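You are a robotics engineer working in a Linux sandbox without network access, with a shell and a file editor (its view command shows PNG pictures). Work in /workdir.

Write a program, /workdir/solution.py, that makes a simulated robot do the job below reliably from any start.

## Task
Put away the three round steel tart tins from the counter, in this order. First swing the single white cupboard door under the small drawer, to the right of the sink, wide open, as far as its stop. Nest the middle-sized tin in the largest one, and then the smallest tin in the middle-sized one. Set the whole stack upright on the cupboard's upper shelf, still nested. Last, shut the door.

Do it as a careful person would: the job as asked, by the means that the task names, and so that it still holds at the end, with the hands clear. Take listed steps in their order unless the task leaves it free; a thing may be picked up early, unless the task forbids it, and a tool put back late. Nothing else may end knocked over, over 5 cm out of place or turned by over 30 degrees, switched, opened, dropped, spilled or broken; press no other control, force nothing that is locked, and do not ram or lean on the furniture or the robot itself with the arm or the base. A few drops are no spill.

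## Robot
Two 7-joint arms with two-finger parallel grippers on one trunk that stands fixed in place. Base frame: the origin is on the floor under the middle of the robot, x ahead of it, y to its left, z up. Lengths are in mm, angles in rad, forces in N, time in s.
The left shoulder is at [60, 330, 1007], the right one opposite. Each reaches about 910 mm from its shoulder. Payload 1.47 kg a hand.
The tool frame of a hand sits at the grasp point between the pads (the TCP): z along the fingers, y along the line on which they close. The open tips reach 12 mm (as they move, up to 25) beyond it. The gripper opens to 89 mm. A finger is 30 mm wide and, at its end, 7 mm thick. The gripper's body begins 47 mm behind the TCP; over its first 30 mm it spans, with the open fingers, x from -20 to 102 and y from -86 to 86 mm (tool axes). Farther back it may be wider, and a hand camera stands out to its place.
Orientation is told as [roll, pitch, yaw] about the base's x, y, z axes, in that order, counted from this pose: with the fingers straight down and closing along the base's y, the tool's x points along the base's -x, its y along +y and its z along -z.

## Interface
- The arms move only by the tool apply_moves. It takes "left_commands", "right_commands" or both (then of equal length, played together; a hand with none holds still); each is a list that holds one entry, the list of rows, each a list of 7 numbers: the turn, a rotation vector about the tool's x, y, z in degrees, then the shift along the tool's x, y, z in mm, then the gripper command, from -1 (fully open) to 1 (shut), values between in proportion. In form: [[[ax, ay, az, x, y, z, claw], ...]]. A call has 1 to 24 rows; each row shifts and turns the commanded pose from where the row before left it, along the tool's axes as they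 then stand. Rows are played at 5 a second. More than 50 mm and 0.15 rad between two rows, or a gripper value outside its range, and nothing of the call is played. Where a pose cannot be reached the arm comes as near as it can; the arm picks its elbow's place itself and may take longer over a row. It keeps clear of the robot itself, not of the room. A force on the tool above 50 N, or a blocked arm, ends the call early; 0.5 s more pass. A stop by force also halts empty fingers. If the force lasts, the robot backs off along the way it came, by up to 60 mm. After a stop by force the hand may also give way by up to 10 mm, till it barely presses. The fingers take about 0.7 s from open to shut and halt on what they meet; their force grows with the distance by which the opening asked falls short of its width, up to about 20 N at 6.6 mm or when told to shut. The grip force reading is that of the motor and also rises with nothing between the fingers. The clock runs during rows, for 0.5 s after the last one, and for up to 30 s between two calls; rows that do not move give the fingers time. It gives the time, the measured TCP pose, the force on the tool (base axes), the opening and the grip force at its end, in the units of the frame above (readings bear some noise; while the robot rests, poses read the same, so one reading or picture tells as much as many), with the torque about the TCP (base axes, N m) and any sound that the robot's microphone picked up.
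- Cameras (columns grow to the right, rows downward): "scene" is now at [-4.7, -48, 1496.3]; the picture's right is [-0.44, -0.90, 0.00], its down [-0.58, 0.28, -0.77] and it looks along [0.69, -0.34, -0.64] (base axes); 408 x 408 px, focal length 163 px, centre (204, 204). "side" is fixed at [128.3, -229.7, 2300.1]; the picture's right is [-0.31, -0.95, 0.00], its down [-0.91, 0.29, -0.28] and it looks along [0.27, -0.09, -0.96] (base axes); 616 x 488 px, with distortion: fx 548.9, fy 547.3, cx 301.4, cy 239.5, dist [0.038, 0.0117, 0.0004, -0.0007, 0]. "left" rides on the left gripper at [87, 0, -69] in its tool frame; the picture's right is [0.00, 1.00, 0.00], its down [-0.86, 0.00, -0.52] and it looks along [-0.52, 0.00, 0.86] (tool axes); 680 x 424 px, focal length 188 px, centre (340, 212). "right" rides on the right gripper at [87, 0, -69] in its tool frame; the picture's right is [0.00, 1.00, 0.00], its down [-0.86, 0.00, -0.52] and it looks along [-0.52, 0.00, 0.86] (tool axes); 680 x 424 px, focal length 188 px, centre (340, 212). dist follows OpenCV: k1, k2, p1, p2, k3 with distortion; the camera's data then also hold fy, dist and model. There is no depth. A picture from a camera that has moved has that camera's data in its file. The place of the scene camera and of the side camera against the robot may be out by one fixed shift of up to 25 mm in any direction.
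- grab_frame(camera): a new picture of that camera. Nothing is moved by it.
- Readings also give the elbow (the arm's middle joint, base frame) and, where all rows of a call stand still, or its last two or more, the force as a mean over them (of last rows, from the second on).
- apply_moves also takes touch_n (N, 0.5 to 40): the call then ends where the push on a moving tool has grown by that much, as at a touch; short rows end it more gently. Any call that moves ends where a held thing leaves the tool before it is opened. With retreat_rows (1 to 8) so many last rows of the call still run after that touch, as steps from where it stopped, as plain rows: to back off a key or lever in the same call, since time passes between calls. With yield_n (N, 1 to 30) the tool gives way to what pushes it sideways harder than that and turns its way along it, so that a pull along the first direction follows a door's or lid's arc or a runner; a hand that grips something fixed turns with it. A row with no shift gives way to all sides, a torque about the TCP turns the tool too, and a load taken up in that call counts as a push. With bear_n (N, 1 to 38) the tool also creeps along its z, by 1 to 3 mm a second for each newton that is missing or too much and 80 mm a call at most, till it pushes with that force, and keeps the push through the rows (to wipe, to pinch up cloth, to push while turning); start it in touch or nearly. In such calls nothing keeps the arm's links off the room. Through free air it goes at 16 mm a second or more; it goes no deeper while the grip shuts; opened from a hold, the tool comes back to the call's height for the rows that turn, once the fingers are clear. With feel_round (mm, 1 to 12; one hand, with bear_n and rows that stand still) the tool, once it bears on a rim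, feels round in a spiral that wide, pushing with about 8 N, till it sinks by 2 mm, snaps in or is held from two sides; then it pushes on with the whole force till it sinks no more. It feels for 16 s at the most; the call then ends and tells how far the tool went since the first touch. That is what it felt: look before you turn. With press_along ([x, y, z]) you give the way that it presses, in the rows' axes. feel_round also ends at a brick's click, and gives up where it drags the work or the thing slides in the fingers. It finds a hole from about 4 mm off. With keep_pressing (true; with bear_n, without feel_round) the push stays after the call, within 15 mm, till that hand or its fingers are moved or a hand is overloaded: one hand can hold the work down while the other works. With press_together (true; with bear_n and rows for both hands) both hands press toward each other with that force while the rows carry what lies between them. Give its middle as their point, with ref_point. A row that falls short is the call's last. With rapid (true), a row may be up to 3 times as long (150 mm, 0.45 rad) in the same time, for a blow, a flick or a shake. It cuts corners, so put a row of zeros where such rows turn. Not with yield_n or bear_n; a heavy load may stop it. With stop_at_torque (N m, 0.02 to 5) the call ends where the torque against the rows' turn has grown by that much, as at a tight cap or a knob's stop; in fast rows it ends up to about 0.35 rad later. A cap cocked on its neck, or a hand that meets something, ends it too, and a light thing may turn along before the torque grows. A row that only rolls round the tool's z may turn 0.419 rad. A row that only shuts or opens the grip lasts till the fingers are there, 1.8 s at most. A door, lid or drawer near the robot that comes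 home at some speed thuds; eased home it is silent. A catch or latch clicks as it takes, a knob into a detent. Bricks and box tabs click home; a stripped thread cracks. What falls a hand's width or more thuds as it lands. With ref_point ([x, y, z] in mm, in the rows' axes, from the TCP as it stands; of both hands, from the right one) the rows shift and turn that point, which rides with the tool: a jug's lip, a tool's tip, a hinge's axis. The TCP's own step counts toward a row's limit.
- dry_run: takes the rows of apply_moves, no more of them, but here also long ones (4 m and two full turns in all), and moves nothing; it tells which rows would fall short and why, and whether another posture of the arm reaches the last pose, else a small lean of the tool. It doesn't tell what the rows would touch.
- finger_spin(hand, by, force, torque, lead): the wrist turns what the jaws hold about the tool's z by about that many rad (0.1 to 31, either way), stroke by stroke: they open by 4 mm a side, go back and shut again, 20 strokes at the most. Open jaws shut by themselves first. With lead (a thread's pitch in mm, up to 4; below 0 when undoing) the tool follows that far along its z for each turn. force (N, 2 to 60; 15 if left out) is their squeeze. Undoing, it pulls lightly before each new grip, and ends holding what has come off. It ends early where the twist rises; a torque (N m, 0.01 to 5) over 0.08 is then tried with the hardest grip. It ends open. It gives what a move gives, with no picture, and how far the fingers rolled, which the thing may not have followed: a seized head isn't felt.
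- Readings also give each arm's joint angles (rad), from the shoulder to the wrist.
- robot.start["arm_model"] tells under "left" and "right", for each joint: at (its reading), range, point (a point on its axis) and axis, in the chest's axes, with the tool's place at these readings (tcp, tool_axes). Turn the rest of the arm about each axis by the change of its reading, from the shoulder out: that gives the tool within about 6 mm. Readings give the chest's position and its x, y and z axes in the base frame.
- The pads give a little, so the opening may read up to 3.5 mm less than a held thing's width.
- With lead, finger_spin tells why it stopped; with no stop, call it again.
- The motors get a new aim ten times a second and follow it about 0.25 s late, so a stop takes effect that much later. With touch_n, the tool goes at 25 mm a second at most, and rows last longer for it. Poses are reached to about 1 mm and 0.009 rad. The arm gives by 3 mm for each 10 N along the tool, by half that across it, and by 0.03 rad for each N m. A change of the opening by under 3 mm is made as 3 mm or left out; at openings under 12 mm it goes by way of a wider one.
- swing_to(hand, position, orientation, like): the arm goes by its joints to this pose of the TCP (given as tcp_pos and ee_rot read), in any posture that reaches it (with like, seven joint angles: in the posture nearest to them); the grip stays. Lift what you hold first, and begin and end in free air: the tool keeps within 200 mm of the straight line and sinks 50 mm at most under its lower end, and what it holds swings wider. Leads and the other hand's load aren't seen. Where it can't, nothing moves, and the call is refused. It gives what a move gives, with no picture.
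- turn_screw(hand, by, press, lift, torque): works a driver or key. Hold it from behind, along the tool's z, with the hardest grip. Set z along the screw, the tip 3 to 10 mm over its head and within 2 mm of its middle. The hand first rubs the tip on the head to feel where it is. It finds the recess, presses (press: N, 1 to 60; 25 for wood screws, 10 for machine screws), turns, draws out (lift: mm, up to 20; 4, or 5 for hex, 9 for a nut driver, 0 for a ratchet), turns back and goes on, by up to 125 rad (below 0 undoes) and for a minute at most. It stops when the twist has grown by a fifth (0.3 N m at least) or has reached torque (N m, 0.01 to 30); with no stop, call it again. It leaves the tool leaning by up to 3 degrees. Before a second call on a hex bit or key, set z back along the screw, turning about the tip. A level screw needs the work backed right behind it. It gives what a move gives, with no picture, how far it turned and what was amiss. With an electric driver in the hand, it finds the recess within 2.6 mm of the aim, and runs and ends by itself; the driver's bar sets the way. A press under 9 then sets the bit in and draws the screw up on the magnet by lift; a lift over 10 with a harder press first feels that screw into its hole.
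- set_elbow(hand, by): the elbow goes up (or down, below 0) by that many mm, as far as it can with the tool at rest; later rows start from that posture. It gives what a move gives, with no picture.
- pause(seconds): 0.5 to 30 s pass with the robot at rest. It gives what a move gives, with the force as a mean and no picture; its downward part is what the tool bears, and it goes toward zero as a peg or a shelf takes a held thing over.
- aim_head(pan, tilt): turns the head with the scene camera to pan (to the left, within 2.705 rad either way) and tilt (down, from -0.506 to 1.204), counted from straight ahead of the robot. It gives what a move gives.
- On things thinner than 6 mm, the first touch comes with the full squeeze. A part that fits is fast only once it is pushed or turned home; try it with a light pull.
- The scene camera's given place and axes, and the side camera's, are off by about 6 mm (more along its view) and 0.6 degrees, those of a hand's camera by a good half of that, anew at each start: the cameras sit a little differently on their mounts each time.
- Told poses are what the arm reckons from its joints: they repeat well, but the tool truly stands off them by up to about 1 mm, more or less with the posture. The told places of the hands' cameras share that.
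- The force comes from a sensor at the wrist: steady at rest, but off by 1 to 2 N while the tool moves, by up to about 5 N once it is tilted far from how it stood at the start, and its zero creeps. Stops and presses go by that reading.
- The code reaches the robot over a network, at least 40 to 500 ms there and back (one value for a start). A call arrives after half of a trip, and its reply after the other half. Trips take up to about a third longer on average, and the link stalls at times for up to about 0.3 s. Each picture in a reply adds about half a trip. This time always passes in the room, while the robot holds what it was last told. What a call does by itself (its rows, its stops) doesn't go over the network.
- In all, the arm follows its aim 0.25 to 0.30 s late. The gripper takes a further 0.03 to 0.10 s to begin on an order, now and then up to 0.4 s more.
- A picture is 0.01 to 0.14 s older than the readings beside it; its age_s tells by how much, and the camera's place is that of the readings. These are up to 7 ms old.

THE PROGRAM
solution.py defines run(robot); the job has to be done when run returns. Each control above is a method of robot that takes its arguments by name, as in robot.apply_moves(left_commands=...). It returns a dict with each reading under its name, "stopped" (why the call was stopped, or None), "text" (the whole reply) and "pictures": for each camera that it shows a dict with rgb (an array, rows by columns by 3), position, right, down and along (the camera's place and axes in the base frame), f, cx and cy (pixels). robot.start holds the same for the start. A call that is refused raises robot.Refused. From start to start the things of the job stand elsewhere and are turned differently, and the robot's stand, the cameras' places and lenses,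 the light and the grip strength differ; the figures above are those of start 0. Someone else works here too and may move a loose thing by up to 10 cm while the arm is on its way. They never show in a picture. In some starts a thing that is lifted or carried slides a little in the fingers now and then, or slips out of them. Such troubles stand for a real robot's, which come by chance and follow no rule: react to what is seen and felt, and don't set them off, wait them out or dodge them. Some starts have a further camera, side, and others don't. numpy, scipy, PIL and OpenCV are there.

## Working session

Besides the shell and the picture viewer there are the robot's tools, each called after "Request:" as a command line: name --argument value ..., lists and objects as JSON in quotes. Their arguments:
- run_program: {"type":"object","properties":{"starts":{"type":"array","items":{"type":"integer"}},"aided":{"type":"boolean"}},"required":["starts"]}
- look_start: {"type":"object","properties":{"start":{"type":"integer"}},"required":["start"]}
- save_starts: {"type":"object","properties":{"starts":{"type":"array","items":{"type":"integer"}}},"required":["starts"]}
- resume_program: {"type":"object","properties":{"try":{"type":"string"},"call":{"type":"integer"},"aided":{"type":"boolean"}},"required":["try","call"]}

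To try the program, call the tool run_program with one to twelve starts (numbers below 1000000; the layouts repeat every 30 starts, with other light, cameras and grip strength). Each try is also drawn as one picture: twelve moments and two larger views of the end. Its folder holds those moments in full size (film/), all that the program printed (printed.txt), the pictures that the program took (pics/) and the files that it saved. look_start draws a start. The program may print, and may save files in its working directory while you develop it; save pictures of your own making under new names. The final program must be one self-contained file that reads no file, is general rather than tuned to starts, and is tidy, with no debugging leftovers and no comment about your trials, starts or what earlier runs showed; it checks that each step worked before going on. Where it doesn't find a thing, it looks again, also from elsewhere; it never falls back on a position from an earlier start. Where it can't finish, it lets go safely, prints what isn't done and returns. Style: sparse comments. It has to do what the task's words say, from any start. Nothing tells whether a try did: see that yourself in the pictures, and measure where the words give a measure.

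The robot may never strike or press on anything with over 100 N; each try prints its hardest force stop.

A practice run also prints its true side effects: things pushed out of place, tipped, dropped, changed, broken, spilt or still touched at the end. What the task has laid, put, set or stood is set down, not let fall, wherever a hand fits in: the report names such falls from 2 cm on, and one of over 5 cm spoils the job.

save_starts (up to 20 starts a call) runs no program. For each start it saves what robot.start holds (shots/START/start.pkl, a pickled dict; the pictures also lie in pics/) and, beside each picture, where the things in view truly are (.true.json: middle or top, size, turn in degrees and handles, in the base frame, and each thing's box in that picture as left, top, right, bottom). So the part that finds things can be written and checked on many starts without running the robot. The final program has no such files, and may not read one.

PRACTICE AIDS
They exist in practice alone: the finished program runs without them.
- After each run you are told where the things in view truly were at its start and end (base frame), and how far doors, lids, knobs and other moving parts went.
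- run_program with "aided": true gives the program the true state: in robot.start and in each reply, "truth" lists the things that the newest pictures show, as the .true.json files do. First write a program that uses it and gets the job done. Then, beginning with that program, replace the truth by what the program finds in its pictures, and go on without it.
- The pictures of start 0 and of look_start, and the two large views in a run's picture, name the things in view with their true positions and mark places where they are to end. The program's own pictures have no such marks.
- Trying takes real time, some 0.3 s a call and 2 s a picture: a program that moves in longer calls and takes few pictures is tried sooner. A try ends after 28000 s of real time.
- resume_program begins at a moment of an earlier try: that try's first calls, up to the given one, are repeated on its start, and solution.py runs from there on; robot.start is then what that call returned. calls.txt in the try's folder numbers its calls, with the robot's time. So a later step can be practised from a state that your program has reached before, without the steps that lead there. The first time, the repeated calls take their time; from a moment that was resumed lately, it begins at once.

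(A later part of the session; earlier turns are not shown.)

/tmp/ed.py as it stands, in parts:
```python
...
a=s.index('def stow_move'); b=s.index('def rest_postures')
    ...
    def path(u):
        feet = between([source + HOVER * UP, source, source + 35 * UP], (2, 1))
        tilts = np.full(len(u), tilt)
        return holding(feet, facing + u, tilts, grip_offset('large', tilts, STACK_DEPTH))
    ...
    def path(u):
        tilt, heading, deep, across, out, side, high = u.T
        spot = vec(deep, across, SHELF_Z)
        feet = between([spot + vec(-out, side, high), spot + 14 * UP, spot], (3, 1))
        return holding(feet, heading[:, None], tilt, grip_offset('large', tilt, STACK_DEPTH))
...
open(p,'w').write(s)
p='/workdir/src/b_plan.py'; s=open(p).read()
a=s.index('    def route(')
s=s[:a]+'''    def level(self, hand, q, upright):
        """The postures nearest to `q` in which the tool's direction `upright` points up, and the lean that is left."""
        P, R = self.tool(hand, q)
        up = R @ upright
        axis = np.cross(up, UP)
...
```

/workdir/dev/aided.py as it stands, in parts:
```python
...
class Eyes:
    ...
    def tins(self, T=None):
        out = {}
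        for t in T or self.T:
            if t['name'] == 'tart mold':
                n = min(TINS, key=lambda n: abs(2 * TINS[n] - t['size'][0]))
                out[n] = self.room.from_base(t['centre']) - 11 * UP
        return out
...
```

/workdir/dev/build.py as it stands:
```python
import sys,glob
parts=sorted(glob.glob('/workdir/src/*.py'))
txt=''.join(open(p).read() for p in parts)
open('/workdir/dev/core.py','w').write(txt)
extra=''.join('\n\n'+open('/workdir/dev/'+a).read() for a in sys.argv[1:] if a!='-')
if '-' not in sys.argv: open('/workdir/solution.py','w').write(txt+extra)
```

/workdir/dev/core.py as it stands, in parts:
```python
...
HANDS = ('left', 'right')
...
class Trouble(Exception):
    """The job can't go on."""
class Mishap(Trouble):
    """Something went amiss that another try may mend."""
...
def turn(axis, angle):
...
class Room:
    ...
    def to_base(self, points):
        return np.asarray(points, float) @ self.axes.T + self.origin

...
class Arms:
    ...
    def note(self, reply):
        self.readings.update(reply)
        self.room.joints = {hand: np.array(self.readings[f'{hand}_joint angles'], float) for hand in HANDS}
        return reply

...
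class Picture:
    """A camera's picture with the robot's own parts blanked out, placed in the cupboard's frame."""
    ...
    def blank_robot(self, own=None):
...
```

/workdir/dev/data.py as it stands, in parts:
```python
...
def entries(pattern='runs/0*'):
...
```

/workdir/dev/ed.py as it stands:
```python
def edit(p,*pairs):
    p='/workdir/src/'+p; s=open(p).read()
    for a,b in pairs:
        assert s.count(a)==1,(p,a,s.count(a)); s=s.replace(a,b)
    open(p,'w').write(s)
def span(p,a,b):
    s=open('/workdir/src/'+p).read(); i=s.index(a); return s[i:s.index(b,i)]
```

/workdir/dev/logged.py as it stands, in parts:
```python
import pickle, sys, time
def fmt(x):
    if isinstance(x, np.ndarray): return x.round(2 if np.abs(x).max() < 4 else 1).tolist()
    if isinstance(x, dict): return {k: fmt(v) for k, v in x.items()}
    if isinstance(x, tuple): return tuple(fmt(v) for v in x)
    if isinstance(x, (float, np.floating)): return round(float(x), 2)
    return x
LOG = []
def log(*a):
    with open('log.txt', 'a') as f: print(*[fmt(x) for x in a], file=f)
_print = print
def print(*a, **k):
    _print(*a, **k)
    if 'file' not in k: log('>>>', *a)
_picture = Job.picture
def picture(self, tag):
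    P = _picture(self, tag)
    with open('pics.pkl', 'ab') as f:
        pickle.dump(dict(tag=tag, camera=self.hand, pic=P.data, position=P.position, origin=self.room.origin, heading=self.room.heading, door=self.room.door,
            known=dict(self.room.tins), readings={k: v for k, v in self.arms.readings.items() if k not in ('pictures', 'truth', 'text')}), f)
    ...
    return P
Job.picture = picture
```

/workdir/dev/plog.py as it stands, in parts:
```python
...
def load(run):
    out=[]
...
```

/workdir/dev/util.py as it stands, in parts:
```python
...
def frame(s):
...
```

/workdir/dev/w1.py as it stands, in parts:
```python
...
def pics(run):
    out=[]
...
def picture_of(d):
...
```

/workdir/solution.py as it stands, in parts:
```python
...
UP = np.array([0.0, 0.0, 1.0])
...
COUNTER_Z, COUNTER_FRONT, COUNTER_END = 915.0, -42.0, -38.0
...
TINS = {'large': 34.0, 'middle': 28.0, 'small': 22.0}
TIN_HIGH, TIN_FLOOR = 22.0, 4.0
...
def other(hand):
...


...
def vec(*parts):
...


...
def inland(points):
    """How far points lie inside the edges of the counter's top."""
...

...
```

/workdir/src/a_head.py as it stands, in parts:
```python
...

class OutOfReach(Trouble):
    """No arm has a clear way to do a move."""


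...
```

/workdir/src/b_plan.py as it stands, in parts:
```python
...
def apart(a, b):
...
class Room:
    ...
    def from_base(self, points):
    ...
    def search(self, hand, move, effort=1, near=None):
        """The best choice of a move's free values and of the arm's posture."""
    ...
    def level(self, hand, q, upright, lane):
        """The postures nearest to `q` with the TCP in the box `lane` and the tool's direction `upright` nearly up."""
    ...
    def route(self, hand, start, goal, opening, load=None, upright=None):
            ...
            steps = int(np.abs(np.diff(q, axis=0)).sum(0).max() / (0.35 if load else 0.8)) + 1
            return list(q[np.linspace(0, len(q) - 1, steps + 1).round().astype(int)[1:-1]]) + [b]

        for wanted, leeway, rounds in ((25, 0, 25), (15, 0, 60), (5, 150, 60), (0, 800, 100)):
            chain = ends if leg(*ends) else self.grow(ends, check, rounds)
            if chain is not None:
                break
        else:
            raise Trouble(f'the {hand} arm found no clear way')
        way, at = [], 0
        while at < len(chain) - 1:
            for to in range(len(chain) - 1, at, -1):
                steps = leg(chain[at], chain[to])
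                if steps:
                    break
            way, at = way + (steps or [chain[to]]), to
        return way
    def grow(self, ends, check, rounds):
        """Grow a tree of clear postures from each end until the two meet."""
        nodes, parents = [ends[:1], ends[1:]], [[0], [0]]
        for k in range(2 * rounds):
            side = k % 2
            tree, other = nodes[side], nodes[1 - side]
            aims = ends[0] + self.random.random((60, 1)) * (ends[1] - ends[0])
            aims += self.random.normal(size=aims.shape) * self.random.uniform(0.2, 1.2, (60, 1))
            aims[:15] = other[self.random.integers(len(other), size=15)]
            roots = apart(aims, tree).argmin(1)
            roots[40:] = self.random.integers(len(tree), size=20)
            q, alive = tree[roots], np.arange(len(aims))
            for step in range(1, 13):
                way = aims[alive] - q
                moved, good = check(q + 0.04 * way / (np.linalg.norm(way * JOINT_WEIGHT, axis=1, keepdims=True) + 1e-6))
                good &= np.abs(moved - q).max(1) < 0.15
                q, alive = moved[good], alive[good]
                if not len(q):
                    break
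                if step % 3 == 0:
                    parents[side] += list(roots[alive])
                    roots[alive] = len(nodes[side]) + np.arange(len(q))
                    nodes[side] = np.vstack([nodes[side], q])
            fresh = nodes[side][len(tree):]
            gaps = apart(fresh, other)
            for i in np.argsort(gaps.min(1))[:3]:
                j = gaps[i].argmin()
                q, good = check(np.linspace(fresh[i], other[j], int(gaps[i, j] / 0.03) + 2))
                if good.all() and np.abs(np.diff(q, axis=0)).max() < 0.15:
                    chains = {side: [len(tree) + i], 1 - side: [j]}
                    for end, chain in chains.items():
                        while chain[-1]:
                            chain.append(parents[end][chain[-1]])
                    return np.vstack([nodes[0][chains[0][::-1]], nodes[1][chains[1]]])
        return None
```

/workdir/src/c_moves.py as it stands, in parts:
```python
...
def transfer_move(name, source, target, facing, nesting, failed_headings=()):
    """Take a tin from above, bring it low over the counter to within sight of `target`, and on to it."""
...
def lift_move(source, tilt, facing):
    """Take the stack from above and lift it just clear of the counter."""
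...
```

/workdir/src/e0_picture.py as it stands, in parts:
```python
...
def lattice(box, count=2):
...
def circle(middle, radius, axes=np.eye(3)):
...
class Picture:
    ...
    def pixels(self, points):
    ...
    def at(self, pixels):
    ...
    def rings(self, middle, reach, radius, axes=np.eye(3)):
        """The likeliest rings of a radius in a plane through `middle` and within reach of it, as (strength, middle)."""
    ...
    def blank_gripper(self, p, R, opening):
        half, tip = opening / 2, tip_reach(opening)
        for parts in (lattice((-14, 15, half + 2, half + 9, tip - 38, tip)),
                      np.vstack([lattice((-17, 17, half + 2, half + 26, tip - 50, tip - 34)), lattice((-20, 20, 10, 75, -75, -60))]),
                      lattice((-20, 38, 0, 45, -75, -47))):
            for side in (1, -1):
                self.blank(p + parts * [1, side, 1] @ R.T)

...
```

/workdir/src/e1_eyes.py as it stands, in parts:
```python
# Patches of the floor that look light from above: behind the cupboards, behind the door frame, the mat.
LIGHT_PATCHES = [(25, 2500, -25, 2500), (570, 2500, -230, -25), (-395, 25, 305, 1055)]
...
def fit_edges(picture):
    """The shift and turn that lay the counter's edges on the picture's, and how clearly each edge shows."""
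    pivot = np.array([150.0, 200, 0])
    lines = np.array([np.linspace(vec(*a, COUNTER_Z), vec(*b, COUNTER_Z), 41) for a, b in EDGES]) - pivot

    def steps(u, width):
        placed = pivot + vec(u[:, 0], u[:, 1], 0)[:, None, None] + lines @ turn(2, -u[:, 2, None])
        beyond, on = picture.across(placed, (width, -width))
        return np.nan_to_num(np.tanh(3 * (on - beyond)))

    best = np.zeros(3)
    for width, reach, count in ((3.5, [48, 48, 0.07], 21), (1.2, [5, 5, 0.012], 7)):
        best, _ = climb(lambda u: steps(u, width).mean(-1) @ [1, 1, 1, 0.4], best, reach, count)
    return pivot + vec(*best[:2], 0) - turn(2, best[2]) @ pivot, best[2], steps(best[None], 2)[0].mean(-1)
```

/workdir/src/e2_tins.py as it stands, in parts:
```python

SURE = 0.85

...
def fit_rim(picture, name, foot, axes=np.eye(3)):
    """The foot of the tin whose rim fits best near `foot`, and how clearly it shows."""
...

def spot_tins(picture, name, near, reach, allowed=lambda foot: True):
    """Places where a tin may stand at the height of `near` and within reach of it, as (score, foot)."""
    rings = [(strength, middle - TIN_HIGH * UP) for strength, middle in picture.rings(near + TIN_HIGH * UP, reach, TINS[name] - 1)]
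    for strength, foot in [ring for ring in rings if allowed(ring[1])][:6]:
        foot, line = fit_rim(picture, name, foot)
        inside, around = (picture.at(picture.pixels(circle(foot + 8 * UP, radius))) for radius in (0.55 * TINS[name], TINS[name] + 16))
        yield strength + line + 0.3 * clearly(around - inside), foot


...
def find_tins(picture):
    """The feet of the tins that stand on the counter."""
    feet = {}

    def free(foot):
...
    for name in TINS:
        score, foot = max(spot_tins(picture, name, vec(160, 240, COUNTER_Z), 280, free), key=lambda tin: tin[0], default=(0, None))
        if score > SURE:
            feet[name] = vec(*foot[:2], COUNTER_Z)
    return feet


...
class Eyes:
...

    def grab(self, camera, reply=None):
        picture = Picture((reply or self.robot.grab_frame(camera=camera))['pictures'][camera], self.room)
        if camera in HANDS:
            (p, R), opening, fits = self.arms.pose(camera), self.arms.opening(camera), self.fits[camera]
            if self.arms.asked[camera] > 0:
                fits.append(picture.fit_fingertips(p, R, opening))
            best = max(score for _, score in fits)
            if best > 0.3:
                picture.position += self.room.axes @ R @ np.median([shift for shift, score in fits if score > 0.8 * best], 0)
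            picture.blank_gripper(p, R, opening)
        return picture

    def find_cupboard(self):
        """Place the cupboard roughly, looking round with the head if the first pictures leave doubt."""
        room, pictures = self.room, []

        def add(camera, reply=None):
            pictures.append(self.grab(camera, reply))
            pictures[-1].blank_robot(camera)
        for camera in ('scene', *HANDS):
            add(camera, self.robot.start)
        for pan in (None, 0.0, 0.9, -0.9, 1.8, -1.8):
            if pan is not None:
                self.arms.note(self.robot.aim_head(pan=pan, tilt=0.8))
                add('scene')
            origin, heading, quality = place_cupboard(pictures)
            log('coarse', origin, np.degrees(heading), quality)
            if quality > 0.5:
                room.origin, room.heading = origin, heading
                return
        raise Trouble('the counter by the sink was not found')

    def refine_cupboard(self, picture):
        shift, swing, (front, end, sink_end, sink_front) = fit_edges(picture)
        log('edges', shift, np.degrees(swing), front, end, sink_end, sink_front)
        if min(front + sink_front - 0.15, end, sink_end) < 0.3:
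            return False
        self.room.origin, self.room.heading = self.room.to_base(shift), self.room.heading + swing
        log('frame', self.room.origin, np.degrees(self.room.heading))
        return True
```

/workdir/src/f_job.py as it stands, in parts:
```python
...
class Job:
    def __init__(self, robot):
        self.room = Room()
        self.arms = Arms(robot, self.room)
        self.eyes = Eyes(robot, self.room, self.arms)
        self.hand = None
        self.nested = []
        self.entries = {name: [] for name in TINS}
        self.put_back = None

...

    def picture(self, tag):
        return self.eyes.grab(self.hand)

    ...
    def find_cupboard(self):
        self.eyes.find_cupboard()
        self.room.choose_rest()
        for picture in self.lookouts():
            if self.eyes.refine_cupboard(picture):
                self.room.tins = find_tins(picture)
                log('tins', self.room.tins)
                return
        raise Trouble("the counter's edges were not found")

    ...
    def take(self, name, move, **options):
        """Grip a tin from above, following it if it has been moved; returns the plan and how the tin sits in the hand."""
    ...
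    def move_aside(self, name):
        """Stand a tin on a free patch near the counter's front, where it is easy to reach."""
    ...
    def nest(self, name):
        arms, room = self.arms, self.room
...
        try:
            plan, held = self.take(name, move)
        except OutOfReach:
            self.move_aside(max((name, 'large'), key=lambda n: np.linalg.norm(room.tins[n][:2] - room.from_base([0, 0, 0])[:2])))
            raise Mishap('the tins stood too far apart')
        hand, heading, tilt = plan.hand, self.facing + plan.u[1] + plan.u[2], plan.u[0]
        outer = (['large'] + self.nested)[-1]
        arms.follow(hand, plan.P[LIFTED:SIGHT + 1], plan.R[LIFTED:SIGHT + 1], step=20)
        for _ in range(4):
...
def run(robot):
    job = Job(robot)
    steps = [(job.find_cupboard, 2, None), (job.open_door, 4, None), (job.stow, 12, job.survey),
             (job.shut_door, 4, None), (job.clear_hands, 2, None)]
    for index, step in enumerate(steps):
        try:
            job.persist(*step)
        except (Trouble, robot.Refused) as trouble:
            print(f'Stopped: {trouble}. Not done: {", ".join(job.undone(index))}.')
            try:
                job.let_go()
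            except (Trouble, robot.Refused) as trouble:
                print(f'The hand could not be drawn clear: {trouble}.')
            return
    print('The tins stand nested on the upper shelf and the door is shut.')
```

```bash
cd /workdir && export OMP_NUM_THREADS=1 && ./py - <<'E'
import sys; sys.path.insert(0,'dev')
from ed import *
s=open('src/e2_tins.py').read()
edit('e2_tins.py',("""    def grab(self, camera, reply=None):
        picture = Picture((reply or self.robot.grab_frame(camera=camera))['pictures'][camera], self.room)""","""    def grab(self, camera):
        picture = Picture(self.robot.grab_frame(camera=camera)['pictures'][camera], self.room)"""),
(span('e2_tins.py',"        room, pictures = self.room, []","    def refine_cupboard"),'''        room, pictures, before = self.room, [], None
        for pan in (None, 0.0, 0.7, -0.7, 1.5, -1.5):
            if pan is not None:
                self.arms.note(self.robot.aim_head(pan=pan, tilt=0.8))
            for camera in ('scene', *HANDS) if pan is None else ('scene',):
                pictures.append(self.grab(camera))
                pictures[-1].blank_robot(camera)
            origin, heading, quality = place_cupboard(pictures)
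            log('coarse', origin, np.degrees(heading), quality)
            confirmed = before is not None and np.linalg.norm(origin - before) < 30
            if quality > (0.3 if confirmed else 0.5):
                room.origin, room.heading = origin, heading
                return
            before = origin
        raise Trouble('the counter by the sink was not found')

'''))
edit('f_job.py',("""raise Trouble("the counter's edges were not found")""","""raise Mishap("the counter's edges were not found")"""))
E
cat > dev/round.py <<'E'
_pc = place_cupboard
def place_cupboard(pictures):
    o, h, q = _pc(pictures)
    _print(len(pictures), o.round(), round(np.degrees(h), 1), round(float(q), 2))
    return o, h, (q if len(pictures) == 8 else 0)
def run(robot):
    job = Job(robot); job.find_cupboard(); _print('frame', job.room.origin.round(), np.degrees(job.room.heading).round(1))
    job.find_cupboard(); _print('frame', job.room.origin.round(), np.degrees(job.room.heading).round(1))
E
./py dev/build.py logged.py round.py
```

```text
(no output)
```

Request:
run_program --starts '[317,356]'

```text
start 317: the program ran to its end; ended at 65 s after 40 calls; force stops 0; side effects: none; picture: runs/027_start317/film.png
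truly, at the start (base frame, mm): pan cabinet door middle [703.0, -157.0, 413.0], turned to 0.0 degrees (shut 0.0, open 105.0); tart mold middle [747.0, -379.0, 926.0], turned 26.0 degrees; tart mold middle [639.0, -276.0, 926.0], turned 167.0 degrees; tart mold middle [837.0, -148.0, 926.0], turned 136.0 degrees
truly, at the end (base frame, mm): pan cabinet door middle [703.0, -157.0, 413.0], turned to 0.0 degrees (shut 0.0, open 105.0); tart mold middle [747.0, -379.0, 926.0], turned 26.0 degrees; tart mold middle [639.0, -276.0, 926.0], turned 167.0 degrees; tart mold middle [837.0, -148.0, 926.0], turned 136.0 degrees; cutlery drawer middle [830.0, -281.0, 778.0], slid to 0.0 (shut 0.0, open 359.0); dish brush middle [1003.0, -340.0, 930.0], turned 30.0 degrees; wine glass middle [1089.0, -438.0, 1015.0], turned -135.0 degrees
truly, parts that move: pan cabinet door turns from 0 (shut) to 105 (open) degrees: 0 at the start, 0 to 0 on the way, 0 at the end; cutlery drawer slides from 0 (shut) to 359 (open) mm: 0 at the start, 0 to 0 on the way, 0 at the end
3 [ 592. -316.    0.] -44.0 0.57
4 [ 590. -314.    0.] -44.3 0.59
5 [ 610. -327.    0.] -42.6 0.62
6 [ 604. -319.    0.] -43.4 0.66
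7 [ 604. -319.    0.] -43.4 0.66
8 [ 604. -319.    0.] -43.4 0.6
frame [ 562. -289.    0.] -44.7
3 [ 574. -288.    0.] -44.9 0.61
4 [ 576. -291.    0.] -44.6 0.61
5 [ 583. -296.    0.] -45.1 0.63
6 [ 587. -302.    0.] -44.9 0.64
7 [ 587. -302.    0.] -44.9 0.64
8 [ 587. -302.    0.] -44.9 0.61
frame [ 564. -292.    0.] -44.4

start 356: the program ran to its end; ended at 62 s after 36 calls; force stops 0; side effects: none; picture: runs/027_start356/film.png
truly, at the start (base frame, mm): pan cabinet door middle [609.0, 386.0, 413.0], turned to 0.0 degrees (shut 0.0, open 105.0); tart mold middle [806.0, 449.0, 926.0], turned 125.0 degrees; tart mold middle [598.0, 245.0, 926.0], turned 162.0 degrees; tart mold middle [786.0, 576.0, 926.0], turned -55.0 degrees
truly, at the end (base frame, mm): pan cabinet door middle [609.0, 386.0, 413.0], turned to 0.0 degrees (shut 0.0, open 105.0); tart mold middle [806.0, 449.0, 926.0], turned 125.0 degrees; tart mold middle [598.0, 245.0, 926.0], turned 162.0 degrees; tart mold middle [786.0, 576.0, 926.0], turned -55.0 degrees; cutlery drawer middle [786.0, 388.0, 778.0], slid to 0.0 (shut 0.0, open 359.0); dish brush middle [950.0, 469.0, 930.0], turned 75.0 degrees
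truly, parts that move: pan cabinet door turns from 0 (shut) to 105 (open) degrees: 0 at the start, 0 to 0 on the way, 0 at the end; cutlery drawer slides from 0 (shut) to 359 (open) mm: 0 at the start, 0 to 0 on the way, 0 at the end
3 [628. 195.   0.] 0.3 0.63
4 [628. 195.   0.] 0.3 0.65
5 [643. 203.   0.] 1.7 0.64
6 [643. 203.   0.] 1.7 0.56
7 [643. 203.   0.] 1.7 0.55
8 [643. 203.   0.] 1.7 0.51
frame [600. 196.   0.] -0.3
3 [619. 202.   0.] -0.6 0.67
4 [622. 201.   0.] -0.3 0.66
5 [622. 201.   0.] -0.3 0.65
6 [639. 203.   0.] 1.7 0.63
7 [639. 203.   0.] 1.7 0.63
8 [639. 203.   0.] 1.7 0.6
frame [602. 193.   0.] -0.1
```

```bash
cd /workdir && export OMP_NUM_THREADS=1 && sed -i 's/((3.5, \[48, 48, 0.07\], 21)/((3.5, [56, 48, 0.07], 23)/' src/e1_eyes.py && ./py dev/build.py - && cat > dev/w15.py <<'E'
import glob
from w1 import *
from util import frame
rng=np.random.default_rng(0); E=[]; c=np.array([150,200,0.])
for run in sorted(glob.glob('runs/02[1-7]_*')):
    with open(run+'/pics.pkl','rb') as f: d=pickle.load(f)
    o,h=frame(int(run.split('start')[1])%30)
    for k in range(2):
        e=np.array([rng.uniform(-30,55),rng.uniform(-25,25),0]); H=h+np.radians(rng.uniform(-3,3))
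        d['heading']=H; d['origin']=o+turn(2,h)@(c+e)-turn(2,H)@c
        P=picture_of(d); r=P.room; shift,swing,sc=fit_edges(P)
        O,H=r.to_base(shift),H+swing; err=(O+turn(2,H)@c-o-turn(2,h)@c)@turn(2,h)
        m=min(sc[0]+sc[3]-0.15,sc[1],sc[2]); E.append([*err[:2],np.degrees(H-h),m])
        if np.abs(err).max()>5 or m<0.4 or abs(H-h)>0.015: print(run,e.round(),np.round(E[-1],1),sc.round(2))
E=np.array(E); print(len(E),np.abs(E).max(0).round(2),E[:,3].min())
E
./py dev/w15.py
```

```text
runs/022_start151 [22. -6.  0.] [-0.5  6.3  0.8  0.7] [0.6  0.74 0.93 0.95]
runs/022_start151 [53.  9.  0.] [-0.5  6.3  0.8  0.7] [0.6  0.74 0.93 0.95]
72 [3.46 6.28 0.79 0.88] 0.45475563406944275
```

```bash
cd /workdir && export OMP_NUM_THREADS=1 && ./py - <<'E'
import sys; sys.path.insert(0,'dev')
from ed import *
edit('a_head.py',("class OutOfReach(Trouble):","class OutOfReach(Mishap):"))
edit('b_plan.py',("raise Trouble(f'the {hand} arm found no clear way')","raise Mishap(f'the {hand} arm found no clear way')"))
edit('f_job.py',("(job.stow, 12, job.survey)","(job.stow, 15, job.survey)"))
E
cat > dev/final.py <<'E'
import glob,re,ast,builtins
txt='\n\n\n'.join(open(p).read().strip('\n') for p in sorted(glob.glob('/workdir/src/*.py')))+'\n'
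keep=[l for l in txt.split('\n') if not re.match(r"\s*(log\(|if .*: log\(|self\.picture\('\w+'\)$)",l)]
txt=re.sub(r"self\.picture\('\w+'\)","self.picture()",'\n'.join(keep)).replace('def picture(self, tag)','def picture(self)')
txt=re.sub(r'\n{4,}','\n\n\n',txt)
assert not re.search(r'(?<!np\.)\blog\(',txt)
open('/workdir/solution.py','w').write(txt)
tree=ast.parse(txt)
loads={n.id for n in ast.walk(tree) if isinstance(n,ast.Name) and isinstance(n.ctx,ast.Load)}|{n.attr for n in ast.walk(tree) if isinstance(n,ast.Attribute) and isinstance(n.ctx,ast.Load)}
for n in ast.walk(tree):
    if isinstance(n,(ast.FunctionDef,ast.ClassDef)) and n.name not in loads and n.name not in('run','__init__'): print('unused def',n.name)
    if isinstance(n,ast.alias) and (n.asname or n.name) not in loads: print('unused import',n.name)
    if isinstance(n,ast.Attribute) and isinstance(n.ctx,ast.Store) and n.attr not in loads: print('unused attr',n.attr)
    if isinstance(n,(ast.FunctionDef,ast.Module)):
        L={m.id for m in ast.walk(n) if isinstance(m,ast.Name) and isinstance(m.ctx,ast.Load)}
        S={m.id for m in ast.walk(n) if isinstance(m,ast.Name) and isinstance(m.ctx,ast.Store)}|({a.arg for a in n.args.args} if isinstance(n,ast.FunctionDef) else set())
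        for v in S-L-{'_','self'}: print('unused name',getattr(n,'name','module'),v)
for i,l in enumerate(txt.split('\n'),1):
    if len(l)>125: print(i,len(l),l.strip()[:150])
print(txt.count('\n'),'lines')
E
./py dev/final.py
```

```text
312 134 u = np.clip(u + spread * (high - low) * self.random.normal(size=u.shape) * (self.random.random(u.shape) < 0.6), low, high)
360 128 q, good = self.level(hand, q, upright, (corners.min(0) - leeway, corners.max(0) + [0, leeway, 5 + leeway / 10]))
455 128 return Move(path, [-0.15, -0.15, -0.05, 0.3], [0.15, 0.15, 0.05, 0.7], FULL_OPEN, (), lambda u: 15 * (u[:, :2] ** 2).sum(1))
695 129 return np.stack(np.meshgrid(*[np.linspace(a, b, count) for a, b in np.reshape(box, (-1, 2))]), -1).reshape(-1, len(box) // 2)
777 133 np.vstack([lattice((-17, 17, half + 2, half + 26, tip - 50, tip - 34)), lattice((-20, 20, 10, 75, -75, -60))]),
885 131 rings = [(strength, middle - TIN_HIGH * UP) for strength, middle in picture.rings(near + TIN_HIGH * UP, reach, TINS[name] - 1)]
888 135 inside, around = (picture.at(picture.pixels(circle(foot + 8 * UP, radius))) for radius in (0.55 * TINS[name], TINS[name] + 16))
905 131 return inland(foot) > 5 and all(np.linalg.norm((foot - taken)[:2]) > TINS[name] + TINS[n] - 5 for n, taken in feet.items())
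907 131 score, foot = max(spot_tins(picture, name, vec(160, 240, COUNTER_Z), 280, free), key=lambda tin: tin[0], default=(0, None))
1313 129 self.move_aside(max((name, 'large'), key=lambda n: np.linalg.norm(room.tins[n][:2] - room.from_base([0, 0, 0])[:2])))
1344 132 """The fit is close, so dip the foot's far edge into the rim and level the tin while that edge draws the outer tin along."""
1363 134 plan, held = self.take('large', lambda: lift_move(room.tins['large'], tilt, self.facing), hands=[hand], near=placing.q[0])
1426 lines
```

```bash
cd /workdir && export OMP_NUM_THREADS=1 && ./py - <<'E'
import sys; sys.path.insert(0,'dev')
from ed import *
edit('b_plan.py',
("            u = np.clip(u + spread * (high - low) * self.random.normal(size=u.shape) * (self.random.random(u.shape) < 0.6), low, high)\n",
 "            change = self.random.normal(size=u.shape) * (self.random.random(u.shape) < 0.6)\n            u = np.clip(u + spread * (high - low) * change, low, high)\n"),
("                q, good = self.level(hand, q, upright, (corners.min(0) - leeway, corners.max(0) + [0, leeway, 5 + leeway / 10]))\n",
 "                lane = corners.min(0) - leeway, corners.max(0) + [0, leeway, 5 + leeway / 10]\n                q, good = self.level(hand, q, upright, lane)\n"),
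("            tree, other = nodes[side], nodes[1 - side]","            tree, opposite = nodes[side], nodes[1 - side]"),
("aims[:15] = other[self.random.integers(len(other), size=15)]","aims[:15] = opposite[self.random.integers(len(opposite), size=15)]"),
("gaps = apart(fresh, other)","gaps = apart(fresh, opposite)"),
("np.linspace(fresh[i], other[j],","np.linspace(fresh[i], opposite[j],"))
edit('c_moves.py',("FULL_OPEN, (), lambda u: 15 * (u[:, :2] ** 2).sum(1))","FULL_OPEN, (),\n                lambda u: 15 * (u[:, :2] ** 2).sum(1))"))
edit('e0_picture.py',
("    return np.stack(np.meshgrid(*[np.linspace(a, b, count) for a, b in np.reshape(box, (-1, 2))]), -1).reshape(-1, len(box) // 2)",
 "    sides = [np.linspace(a, b, count) for a, b in np.reshape(box, (-1, 2))]\n    return np.stack(np.meshgrid(*sides), -1).reshape(-1, len(sides))"),
(span('e0_picture.py',"        for parts in (lattice((-14","            for side in (1, -1):\n                self.blank"),
'''        finger = lattice((-14, 15, half + 2, half + 9, tip - 38, tip))
        knuckle = np.vstack([lattice((-17, 17, half + 2, half + 26, tip - 50, tip - 34)),
                             lattice((-20, 20, 10, 75, -75, -60))])
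        for parts in (finger, knuckle, lattice((-20, 38, 0, 45, -75, -47))):
'''))
edit('e1_eyes.py',("# Patches of the floor","# ---------------------------------------------------------------- finding the cupboard\n\n# Patches of the floor"))
edit('e2_tins.py',("SURE = 0.85","# ---------------------------------------------------------------- finding the tins\n\nSURE = 0.85"),
(span('e2_tins.py',"    rings = [(strength, middle - TIN_HIGH * UP)","        yield strength"),
'''    rings = picture.rings(near + TIN_HIGH * UP, reach, TINS[name] - 1)
    for strength, middle in [ring for ring in rings if allowed(ring[1])][:6]:
        foot, line = fit_rim(picture, name, middle - TIN_HIGH * UP)
        inside, around = (picture.at(picture.pixels(circle(foot + 8 * UP, radius)))
                          for radius in (0.55 * TINS[name], TINS[name] + 16))
'''),("allowed=lambda foot: True","allowed=lambda place: True"),
(span('e2_tins.py',"    def free(foot):","        if score > SURE:\n            feet[name]"),
'''    def free(place):
        gaps = [np.linalg.norm((place - foot)[:2]) - TINS[name] - TINS[n] for n, foot in feet.items()]
        return inland(place) > 5 and min(gaps, default=0) > -5
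    for name in TINS:
        spots = spot_tins(picture, name, vec(160, 240, COUNTER_Z), 280, free)
        score, foot = max(spots, key=lambda tin: tin[0], default=(0, None))
'''))
edit('f_job.py',
("            self.move_aside(max((name, 'large'), key=lambda n: np.linalg.norm(room.tins[n][:2] - room.from_base([0, 0, 0])[:2])))\n",
 "            self.move_aside(max((name, 'large'), key=lambda n: np.linalg.norm(room.to_base(room.tins[n]))))\n"),
('''"""The fit is close, so dip the foot's far edge into the rim and level the tin while that edge draws the outer tin along."""''',
 '''"""The fit is close: dip the foot's far edge into the rim, then level the tin as it draws the outer one along."""'''),
("            plan, held = self.take('large', lambda: lift_move(room.tins['large'], tilt, self.facing), hands=[hand], near=placing.q[0])",
 "            plan, held = self.take('large', lambda: lift_move(room.tins['large'], tilt, self.facing),\n                                   hands=[hand], near=placing.q[0])"),
("""        move = lambda: transfer_move(name, room.tins[name], room.tins['large'], self.facing, True, self.entries[name])
""","""
        def move():
            return transfer_move(name, room.tins[name], room.tins['large'], self.facing, True, self.entries[name])
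"""))
E
./py dev/build.py - && ./py dev/final.py && sed -n '/^# -* the job$/,$p' solution.py | sed -n '/    def survey/,$p'
```

```text
1441 lines
    def survey(self):
        """Find all three tins, and which of them are nested; one that is stuck on the stack is taken off."""
        room, found, close_up = self.room, {}, None
        stack = room.tins.get('large')
        for picture in self.lookouts():
            found.update(find_tins(picture))
            stack, self.nested = found.get('large', stack), []
            room.tins = dict(found)
            if stack is not None and len(found) < len(TINS):
                room.tins = {n: foot for n, foot in found.items() if np.linalg.norm(foot - stack) > 50}
                room.tins['large'] = stack
                close_up = self.view(stack + [-35, 0, 175], stack)
                if not self.check_stack(close_up):
                    continue
            if not self.missing():
                return
        perched = {n: find_perched(close_up, n, room.tins['large']) for n in self.missing() if close_up}
        name = max(perched, key=lambda n: perched[n][0], default=None)
        if name is None or perched[name][0] < SURE + 0.2:
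            raise Trouble('not all three tins were found')
        room.tins[name] = perched[name][1]
        self.move_aside(name)
        self.survey()

    def missing(self):
        return [name for name in TINS if name not in self.room.tins and name not in self.nested]

    def look(self, name):
        """Note where the tins in view stand; returns how far the named one is from where it was thought to be."""
        tins, seen = self.room.tins, find_tins(self.picture())
        if name not in seen:
            raise Mishap(f'the {name} tin is not in sight')
        shifts = {n: np.linalg.norm(foot - tins[n]) for n, foot in seen.items() if n in tins}
        tins.update({n: seen[n] for n in shifts if n == name or shifts[n] < 130})
        return shifts[name]

    def check_stack(self, picture):
        """Note where the large tin stands and which tins sit right down in it; returns whether it was seen."""
        feet = find_stack(picture, self.room.tins['large'])
        if feet:
            self.nested = list(feet)[1:]
            self.room.tins = {n: foot for n, foot in {**self.room.tins, **feet}.items() if n not in self.nested}
        return bool(feet)

    def take(self, name, move, **options):
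        """Grip a tin from above, following it if it has been moved; returns the plan and how the tin sits in the hand."""
        arms, room, plan = self.arms, self.room, None
        perched = room.tins[name][2] > COUNTER_Z
        for _ in range(1 if perched else 6):
            if plan is None or plan.slack < -3:
                plan = self.plan(f'take the {name} tin', move(), **options)
                self.begin(plan, grip_opening(name))
            hand = plan.hand
            for k, tolerance in enumerate((15, 6, 4)):
                if arms.attempt(hand, plan.P[k], plan.R[k], **({'touch_n': 3} if k == GRIP else {})):
                    break
                shift = 0 if perched else self.look(name)
                plan = room.redo(plan, move(), k)
                if shift > tolerance:
                    break
            else:
                width = arms.grip(hand, 0)
                if 1.7 * TINS[name] < width < 2 * TINS[name] + 3:
                    p, R = arms.pose(hand)
                    held = None if perched else self.gripped(name)
                    if held or perched:
                        self.put_back = lambda: self.set_down(name, [p + CARRY_HIGH * UP, p], R)
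                        return plan, held
                arms.grip(hand, grip_opening(name))
            arms.follow(hand, vec(*arms.pose(hand)[0][:2], plan.P[0, 2]))
        raise Mishap(f'the {name} tin could not be gripped')

    def gripped(self, name):
        """How a tin that still stands on the counter sits in the fingers: its foot and axes in the tool's axes."""
        p, R = self.arms.pose(self.hand)
        names = [name] + self.nested * (name == 'large')
        axes, foot = turn(2, bearing(R[:, 1]) - np.pi / 2), self.room.tins[name]
        score, foot, pattern = find_held(self.picture(), names, foot - (foot - p) @ axes[:, 1] * axes[:, 1], axes)
        if score < 0.25:
            return None
        return Held(names, (vec(*foot[:2], COUNTER_Z) - p) @ R, R.T @ axes, (foot - p) @ R, pattern)

    def slide(self, picture, held, least=0.5):
        """How far the load has slid in the fingers since it was gripped, in the tool's axes."""
        p, R = self.arms.pose(self.hand)
        score, foot, _ = find_held(picture, held.names, p + R @ held.seen, R @ held.axes, held.pattern)
        if score < least or not self.arms.holding(self.hand):
            raise Mishap(f'the {held.names[0]} tin is no longer seen in the fingers')
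        slide = np.minimum(foot - p - R @ held.seen, [np.inf, np.inf, 0])
        return slide @ R * (np.linalg.norm(slide) > 2)

    def set_down(self, name, way, R):
        """Carry the held tin along `way`, lower it until it is felt to stand, let go and rise."""
        arms, hand = self.arms, self.hand
        p = arms.pose(hand)[0]
        arms.follow(hand, vec(*p[:2], max(p[2], way[0][2])))
        arms.follow(hand, [*way[:-1], way[-1] + 16 * UP], R, step=20)
        arms.attempt(hand, vec(*way[-1][:2], way[-1][2] - 30), R, step=2, touch_n=2)
        self.put_back = None
        arms.grip(hand, grip_opening(name))
        arms.follow(hand, arms.pose(hand)[0] + HOVER * UP)

    def move_aside(self, name):
        """Stand a tin on a free patch near the counter's front, where it is easy to reach."""
        room = self.room
        spots = np.array([(x, y, COUNTER_Z) for x in (30, 70, 110) for y in range(40, 400, 40)], float)
        room_left = cdist(spots[:, :2], np.array(list(room.tins.values()))[:, :2]).min(1)
        distance = cdist(spots, room.from_base(list(SHOULDER.values()))).sum(1)
        spot = spots[np.argmin(distance + 20 * np.maximum(130 - room_left, 0))]
        plan, _ = self.take(name, lambda: transfer_move(name, room.tins[name], spot, self.facing, False))
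        self.arms.follow(plan.hand, plan.P[LIFTED:SIGHT + 1], plan.R[LIFTED:SIGHT + 1], step=20)
        self.set_down(name, plan.P[[SIGHT, LANDED]], plan.R[SIGHT])
        room.tins[name] = spot
        self.look(name)

    def nest(self, name):
        arms, room = self.arms, self.room

        def move():
            return transfer_move(name, room.tins[name], room.tins['large'], self.facing, True, self.entries[name])
        try:
            plan, held = self.take(name, move)
        except OutOfReach:
            self.move_aside(max((name, 'large'), key=lambda n: np.linalg.norm(room.to_base(room.tins[n]))))
            raise Mishap('the tins stood too far apart')
        hand, heading, tilt = plan.hand, self.facing + plan.u[1] + plan.u[2], plan.u[0]
        outer = (['large'] + self.nested)[-1]
        arms.follow(hand, plan.P[LIFTED:SIGHT + 1], plan.R[LIFTED:SIGHT + 1], step=20)
        for _ in range(4):
            picture, before = self.picture(), room.tins['large']
            slide = self.slide(picture, held)
            target = find_stack(picture, before).get(outer)
            if target is None:
                raise Mishap(f'the {outer} tin is not in sight')
            room.tins['large'] = vec(*target[:2], COUNTER_Z)
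            if np.linalg.norm(room.tins['large'] - before) < 8:
                break
            plan = room.redo(plan, move(), SIGHT)
            if plan.slack < -3:
                raise Mishap('the large tin was moved out of reach')
            arms.follow(hand, plan.P[SIGHT], plan.R[SIGHT], step=20)
        if np.linalg.norm(slide) > 5:
            raise Mishap(f'the {name} tin slid in the fingers')
        self.entries[name].append(heading)
        self.enter(name, target + TIN_HIGH * UP, heading, tilt, held.offset + slide)
        self.put_back = None
        arms.grip(hand, 2 * TINS[name] + 12)
        arms.follow(hand, arms.pose(hand)[0] + 45 * UP - 25 * forward(heading))
        del room.tins[name]
        self.check_stack(self.picture())
        if name not in self.nested:
            raise Mishap(f'the {name} tin did not go in')

    def enter(self, name, mouth, heading, tilt, offset):
        """The fit is close: dip the foot's far edge into the rim, then level the tin as it draws the outer one along."""
        arms, hand = self.arms, self.hand
        ahead, lean = forward(heading), dip_lean(name)
        edge = offset + TINS[name] * ahead @ pointing(heading, tilt)
        keys = np.array([(-8, 10, 1), (-8, -4, 1), (3, -4.5, 1), (7, -6, 0.67), (12, -6.5, 0.27), (13, -7, 0)])
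        keys = between(list(keys[:, None]), (4, 4, 5, 6, 3))[0]
        R = pointing(heading, tilt - lean * keys[:, 2])
        P = mouth + (TINS[name] + keys[:, :1]) * ahead + keys[:, 1:2] * UP - R @ edge
        arms.follow(hand, P[0], R[0], step=15)
        free = arms.force(hand)[2]
        arms.follow(hand, P[1:], R[1:])
        if arms.force(hand)[2] - free > 4:
            raise Mishap(f'the {name} tin caught on the rim')

    def shelve(self):
        arms, room = self.arms, self.room
        placing = self.plan('reach the shelf', shelve_move(), effort=3)
        hand, tilt = placing.hand, placing.u[0]
        try:
            plan, held = self.take('large', lambda: lift_move(room.tins['large'], tilt, self.facing),
                                   hands=[hand], near=placing.q[0])
        except OutOfReach:
            self.move_aside('large')
            raise Mishap('the stack stood too far off')
        room.tins, load, put_down = {}, (TINS['large'] + 2, held.axes[:, 2]), self.put_back
        route = room.route(hand, plan.q[LIFTED], placing.q[0], arms.opening(hand), *load)
        arms.follow(hand, plan.P[LIFTED], plan.R[LIFTED], step=12)
        if np.linalg.norm(self.slide(self.picture(), held)) > 5:
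            raise Mishap('the stack slid in the fingers')
        self.put_back = lambda: (arms.travel(hand, plan.q[LIFTED], *load), put_down())
        arms.travel(hand, placing.q[0], *load, route)
        offset = held.offset + self.slide(self.picture(), held, least=0)
        spot, R = vec(*placing.u[2:4], SHELF_Z), placing.R[-1]
        way = placing.P + spot - R @ offset - placing.P[-1]
        early = arms.attempt(hand, way[1:-1], R, step=15)
        felt = not early and arms.attempt(hand, way[-1] - 8 * UP, R, step=2, touch_n=2)
        if arms.holding(hand) and not (felt and arms.pose(hand)[0][2] < way[-1, 2] + 12):
            raise Mishap('the shelf was not felt where it should be')
        self.put_back = None
        arms.grip(hand, FULL_OPEN)
        if arms.attempt(hand, way[0 if early else -2::-1], R, step=15):
            arms.withdraw(hand)
        self.check_shelf(spot)

    def check_shelf(self, spot):
        self.room.tins = {'large': spot}
        for place in (None, [-120, 0, 180], [-150, 60, 150], [-150, -60, 150]):
            try:
                feet = find_stack(self.picture() if place is None else self.view(spot + place, spot), spot, 70, 0.6)
            except OutOfReach:
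                continue
            if len(feet) == len(TINS) and feet['large'][0] > DOOR_THICK + TINS['large'] + 3:
                return
        raise Trouble('the nested stack is not seen on the shelf')

    def stow(self):
        if self.missing():
            self.survey()
        for name in ('middle', 'small'):
            if name not in self.nested:
                self.nest(name)
        self.shelve()

    def undone(self, index):
        steps = ['open the door', *(f'nest the {name} tin' for name in ('middle', 'small') if name not in self.nested),
                 'set the stack on the shelf', 'shut the door', 'clear the hands']
        return steps[(0, 0, 1, -2, -1)[index]:]


def run(robot):
    job = Job(robot)
    steps = [(job.find_cupboard, 2, None), (job.open_door, 4, None), (job.stow, 15, job.survey),
             (job.shut_door, 4, None), (job.clear_hands, 2, None)]
    for index, step in enumerate(steps):
        try:
            job.persist(*step)
        except (Trouble, robot.Refused) as trouble:
            print(f'Stopped: {trouble}. Not done: {", ".join(job.undone(index))}.')
            try:
                job.let_go()
            except (Trouble, robot.Refused) as trouble:
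                print(f'The hand could not be drawn clear: {trouble}.')
            return
    print('The tins stand nested on the upper shelf and the door is shut.')
```

```bash
cd /workdir && cp solution.py dev/final_v1.py && cp -r src src_bak_final1
head -30 solution.py; grep -n "open(\|pickle\|truth" solution.py
```

```text
"""Open the cupboard, nest the three tart tins, shelve the stack, shut the cupboard.

Lengths are in mm. All planning is done in the cupboard's frame, which is found from the
pictures: origin on the floor under the door's hinge, x into the cupboard, y from the hinge
towards the knob, z up.
"""
from collections import namedtuple

import cv2
import numpy as np
from scipy import ndimage, signal
from scipy.spatial.distance import cdist
from scipy.spatial.transform import Rotation

HANDS = ('left', 'right')
UP = np.array([0.0, 0.0, 1.0])

# The furniture's measures.
COUNTER_Z, COUNTER_FRONT, COUNTER_END = 915.0, -42.0, -38.0
SINK_FRONT, SINK_END = 32.0, 448.0
SHELF_Z, SHELF_FRONT = 420.0, 38.0
DOOR_THICK, DOOR_WIDE, DOOR_TOP, DOOR_STOP = 17.0, 388.0, 701.0, np.radians(105)
KNOB, KNOB_WIDE = np.array([-23.0, 360.0, 660.0]), 32.0
FURNITURE = {
    'counter': (COUNTER_FRONT, 610, COUNTER_END, 2500, 872, COUNTER_Z),
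    'shelf': (SHELF_FRONT, 610, 0, 392, 400, SHELF_Z),
    'drawer': (0, 610, -20, 400, 695, 880),
    'drawer knob': (-34, 0, 178, 214, 760, 796),
    'sink unit': (0, 610, 392, 2500, 0, 880),
    'sink knobs': (-36, 0, 730, 850, 640, 685),
```

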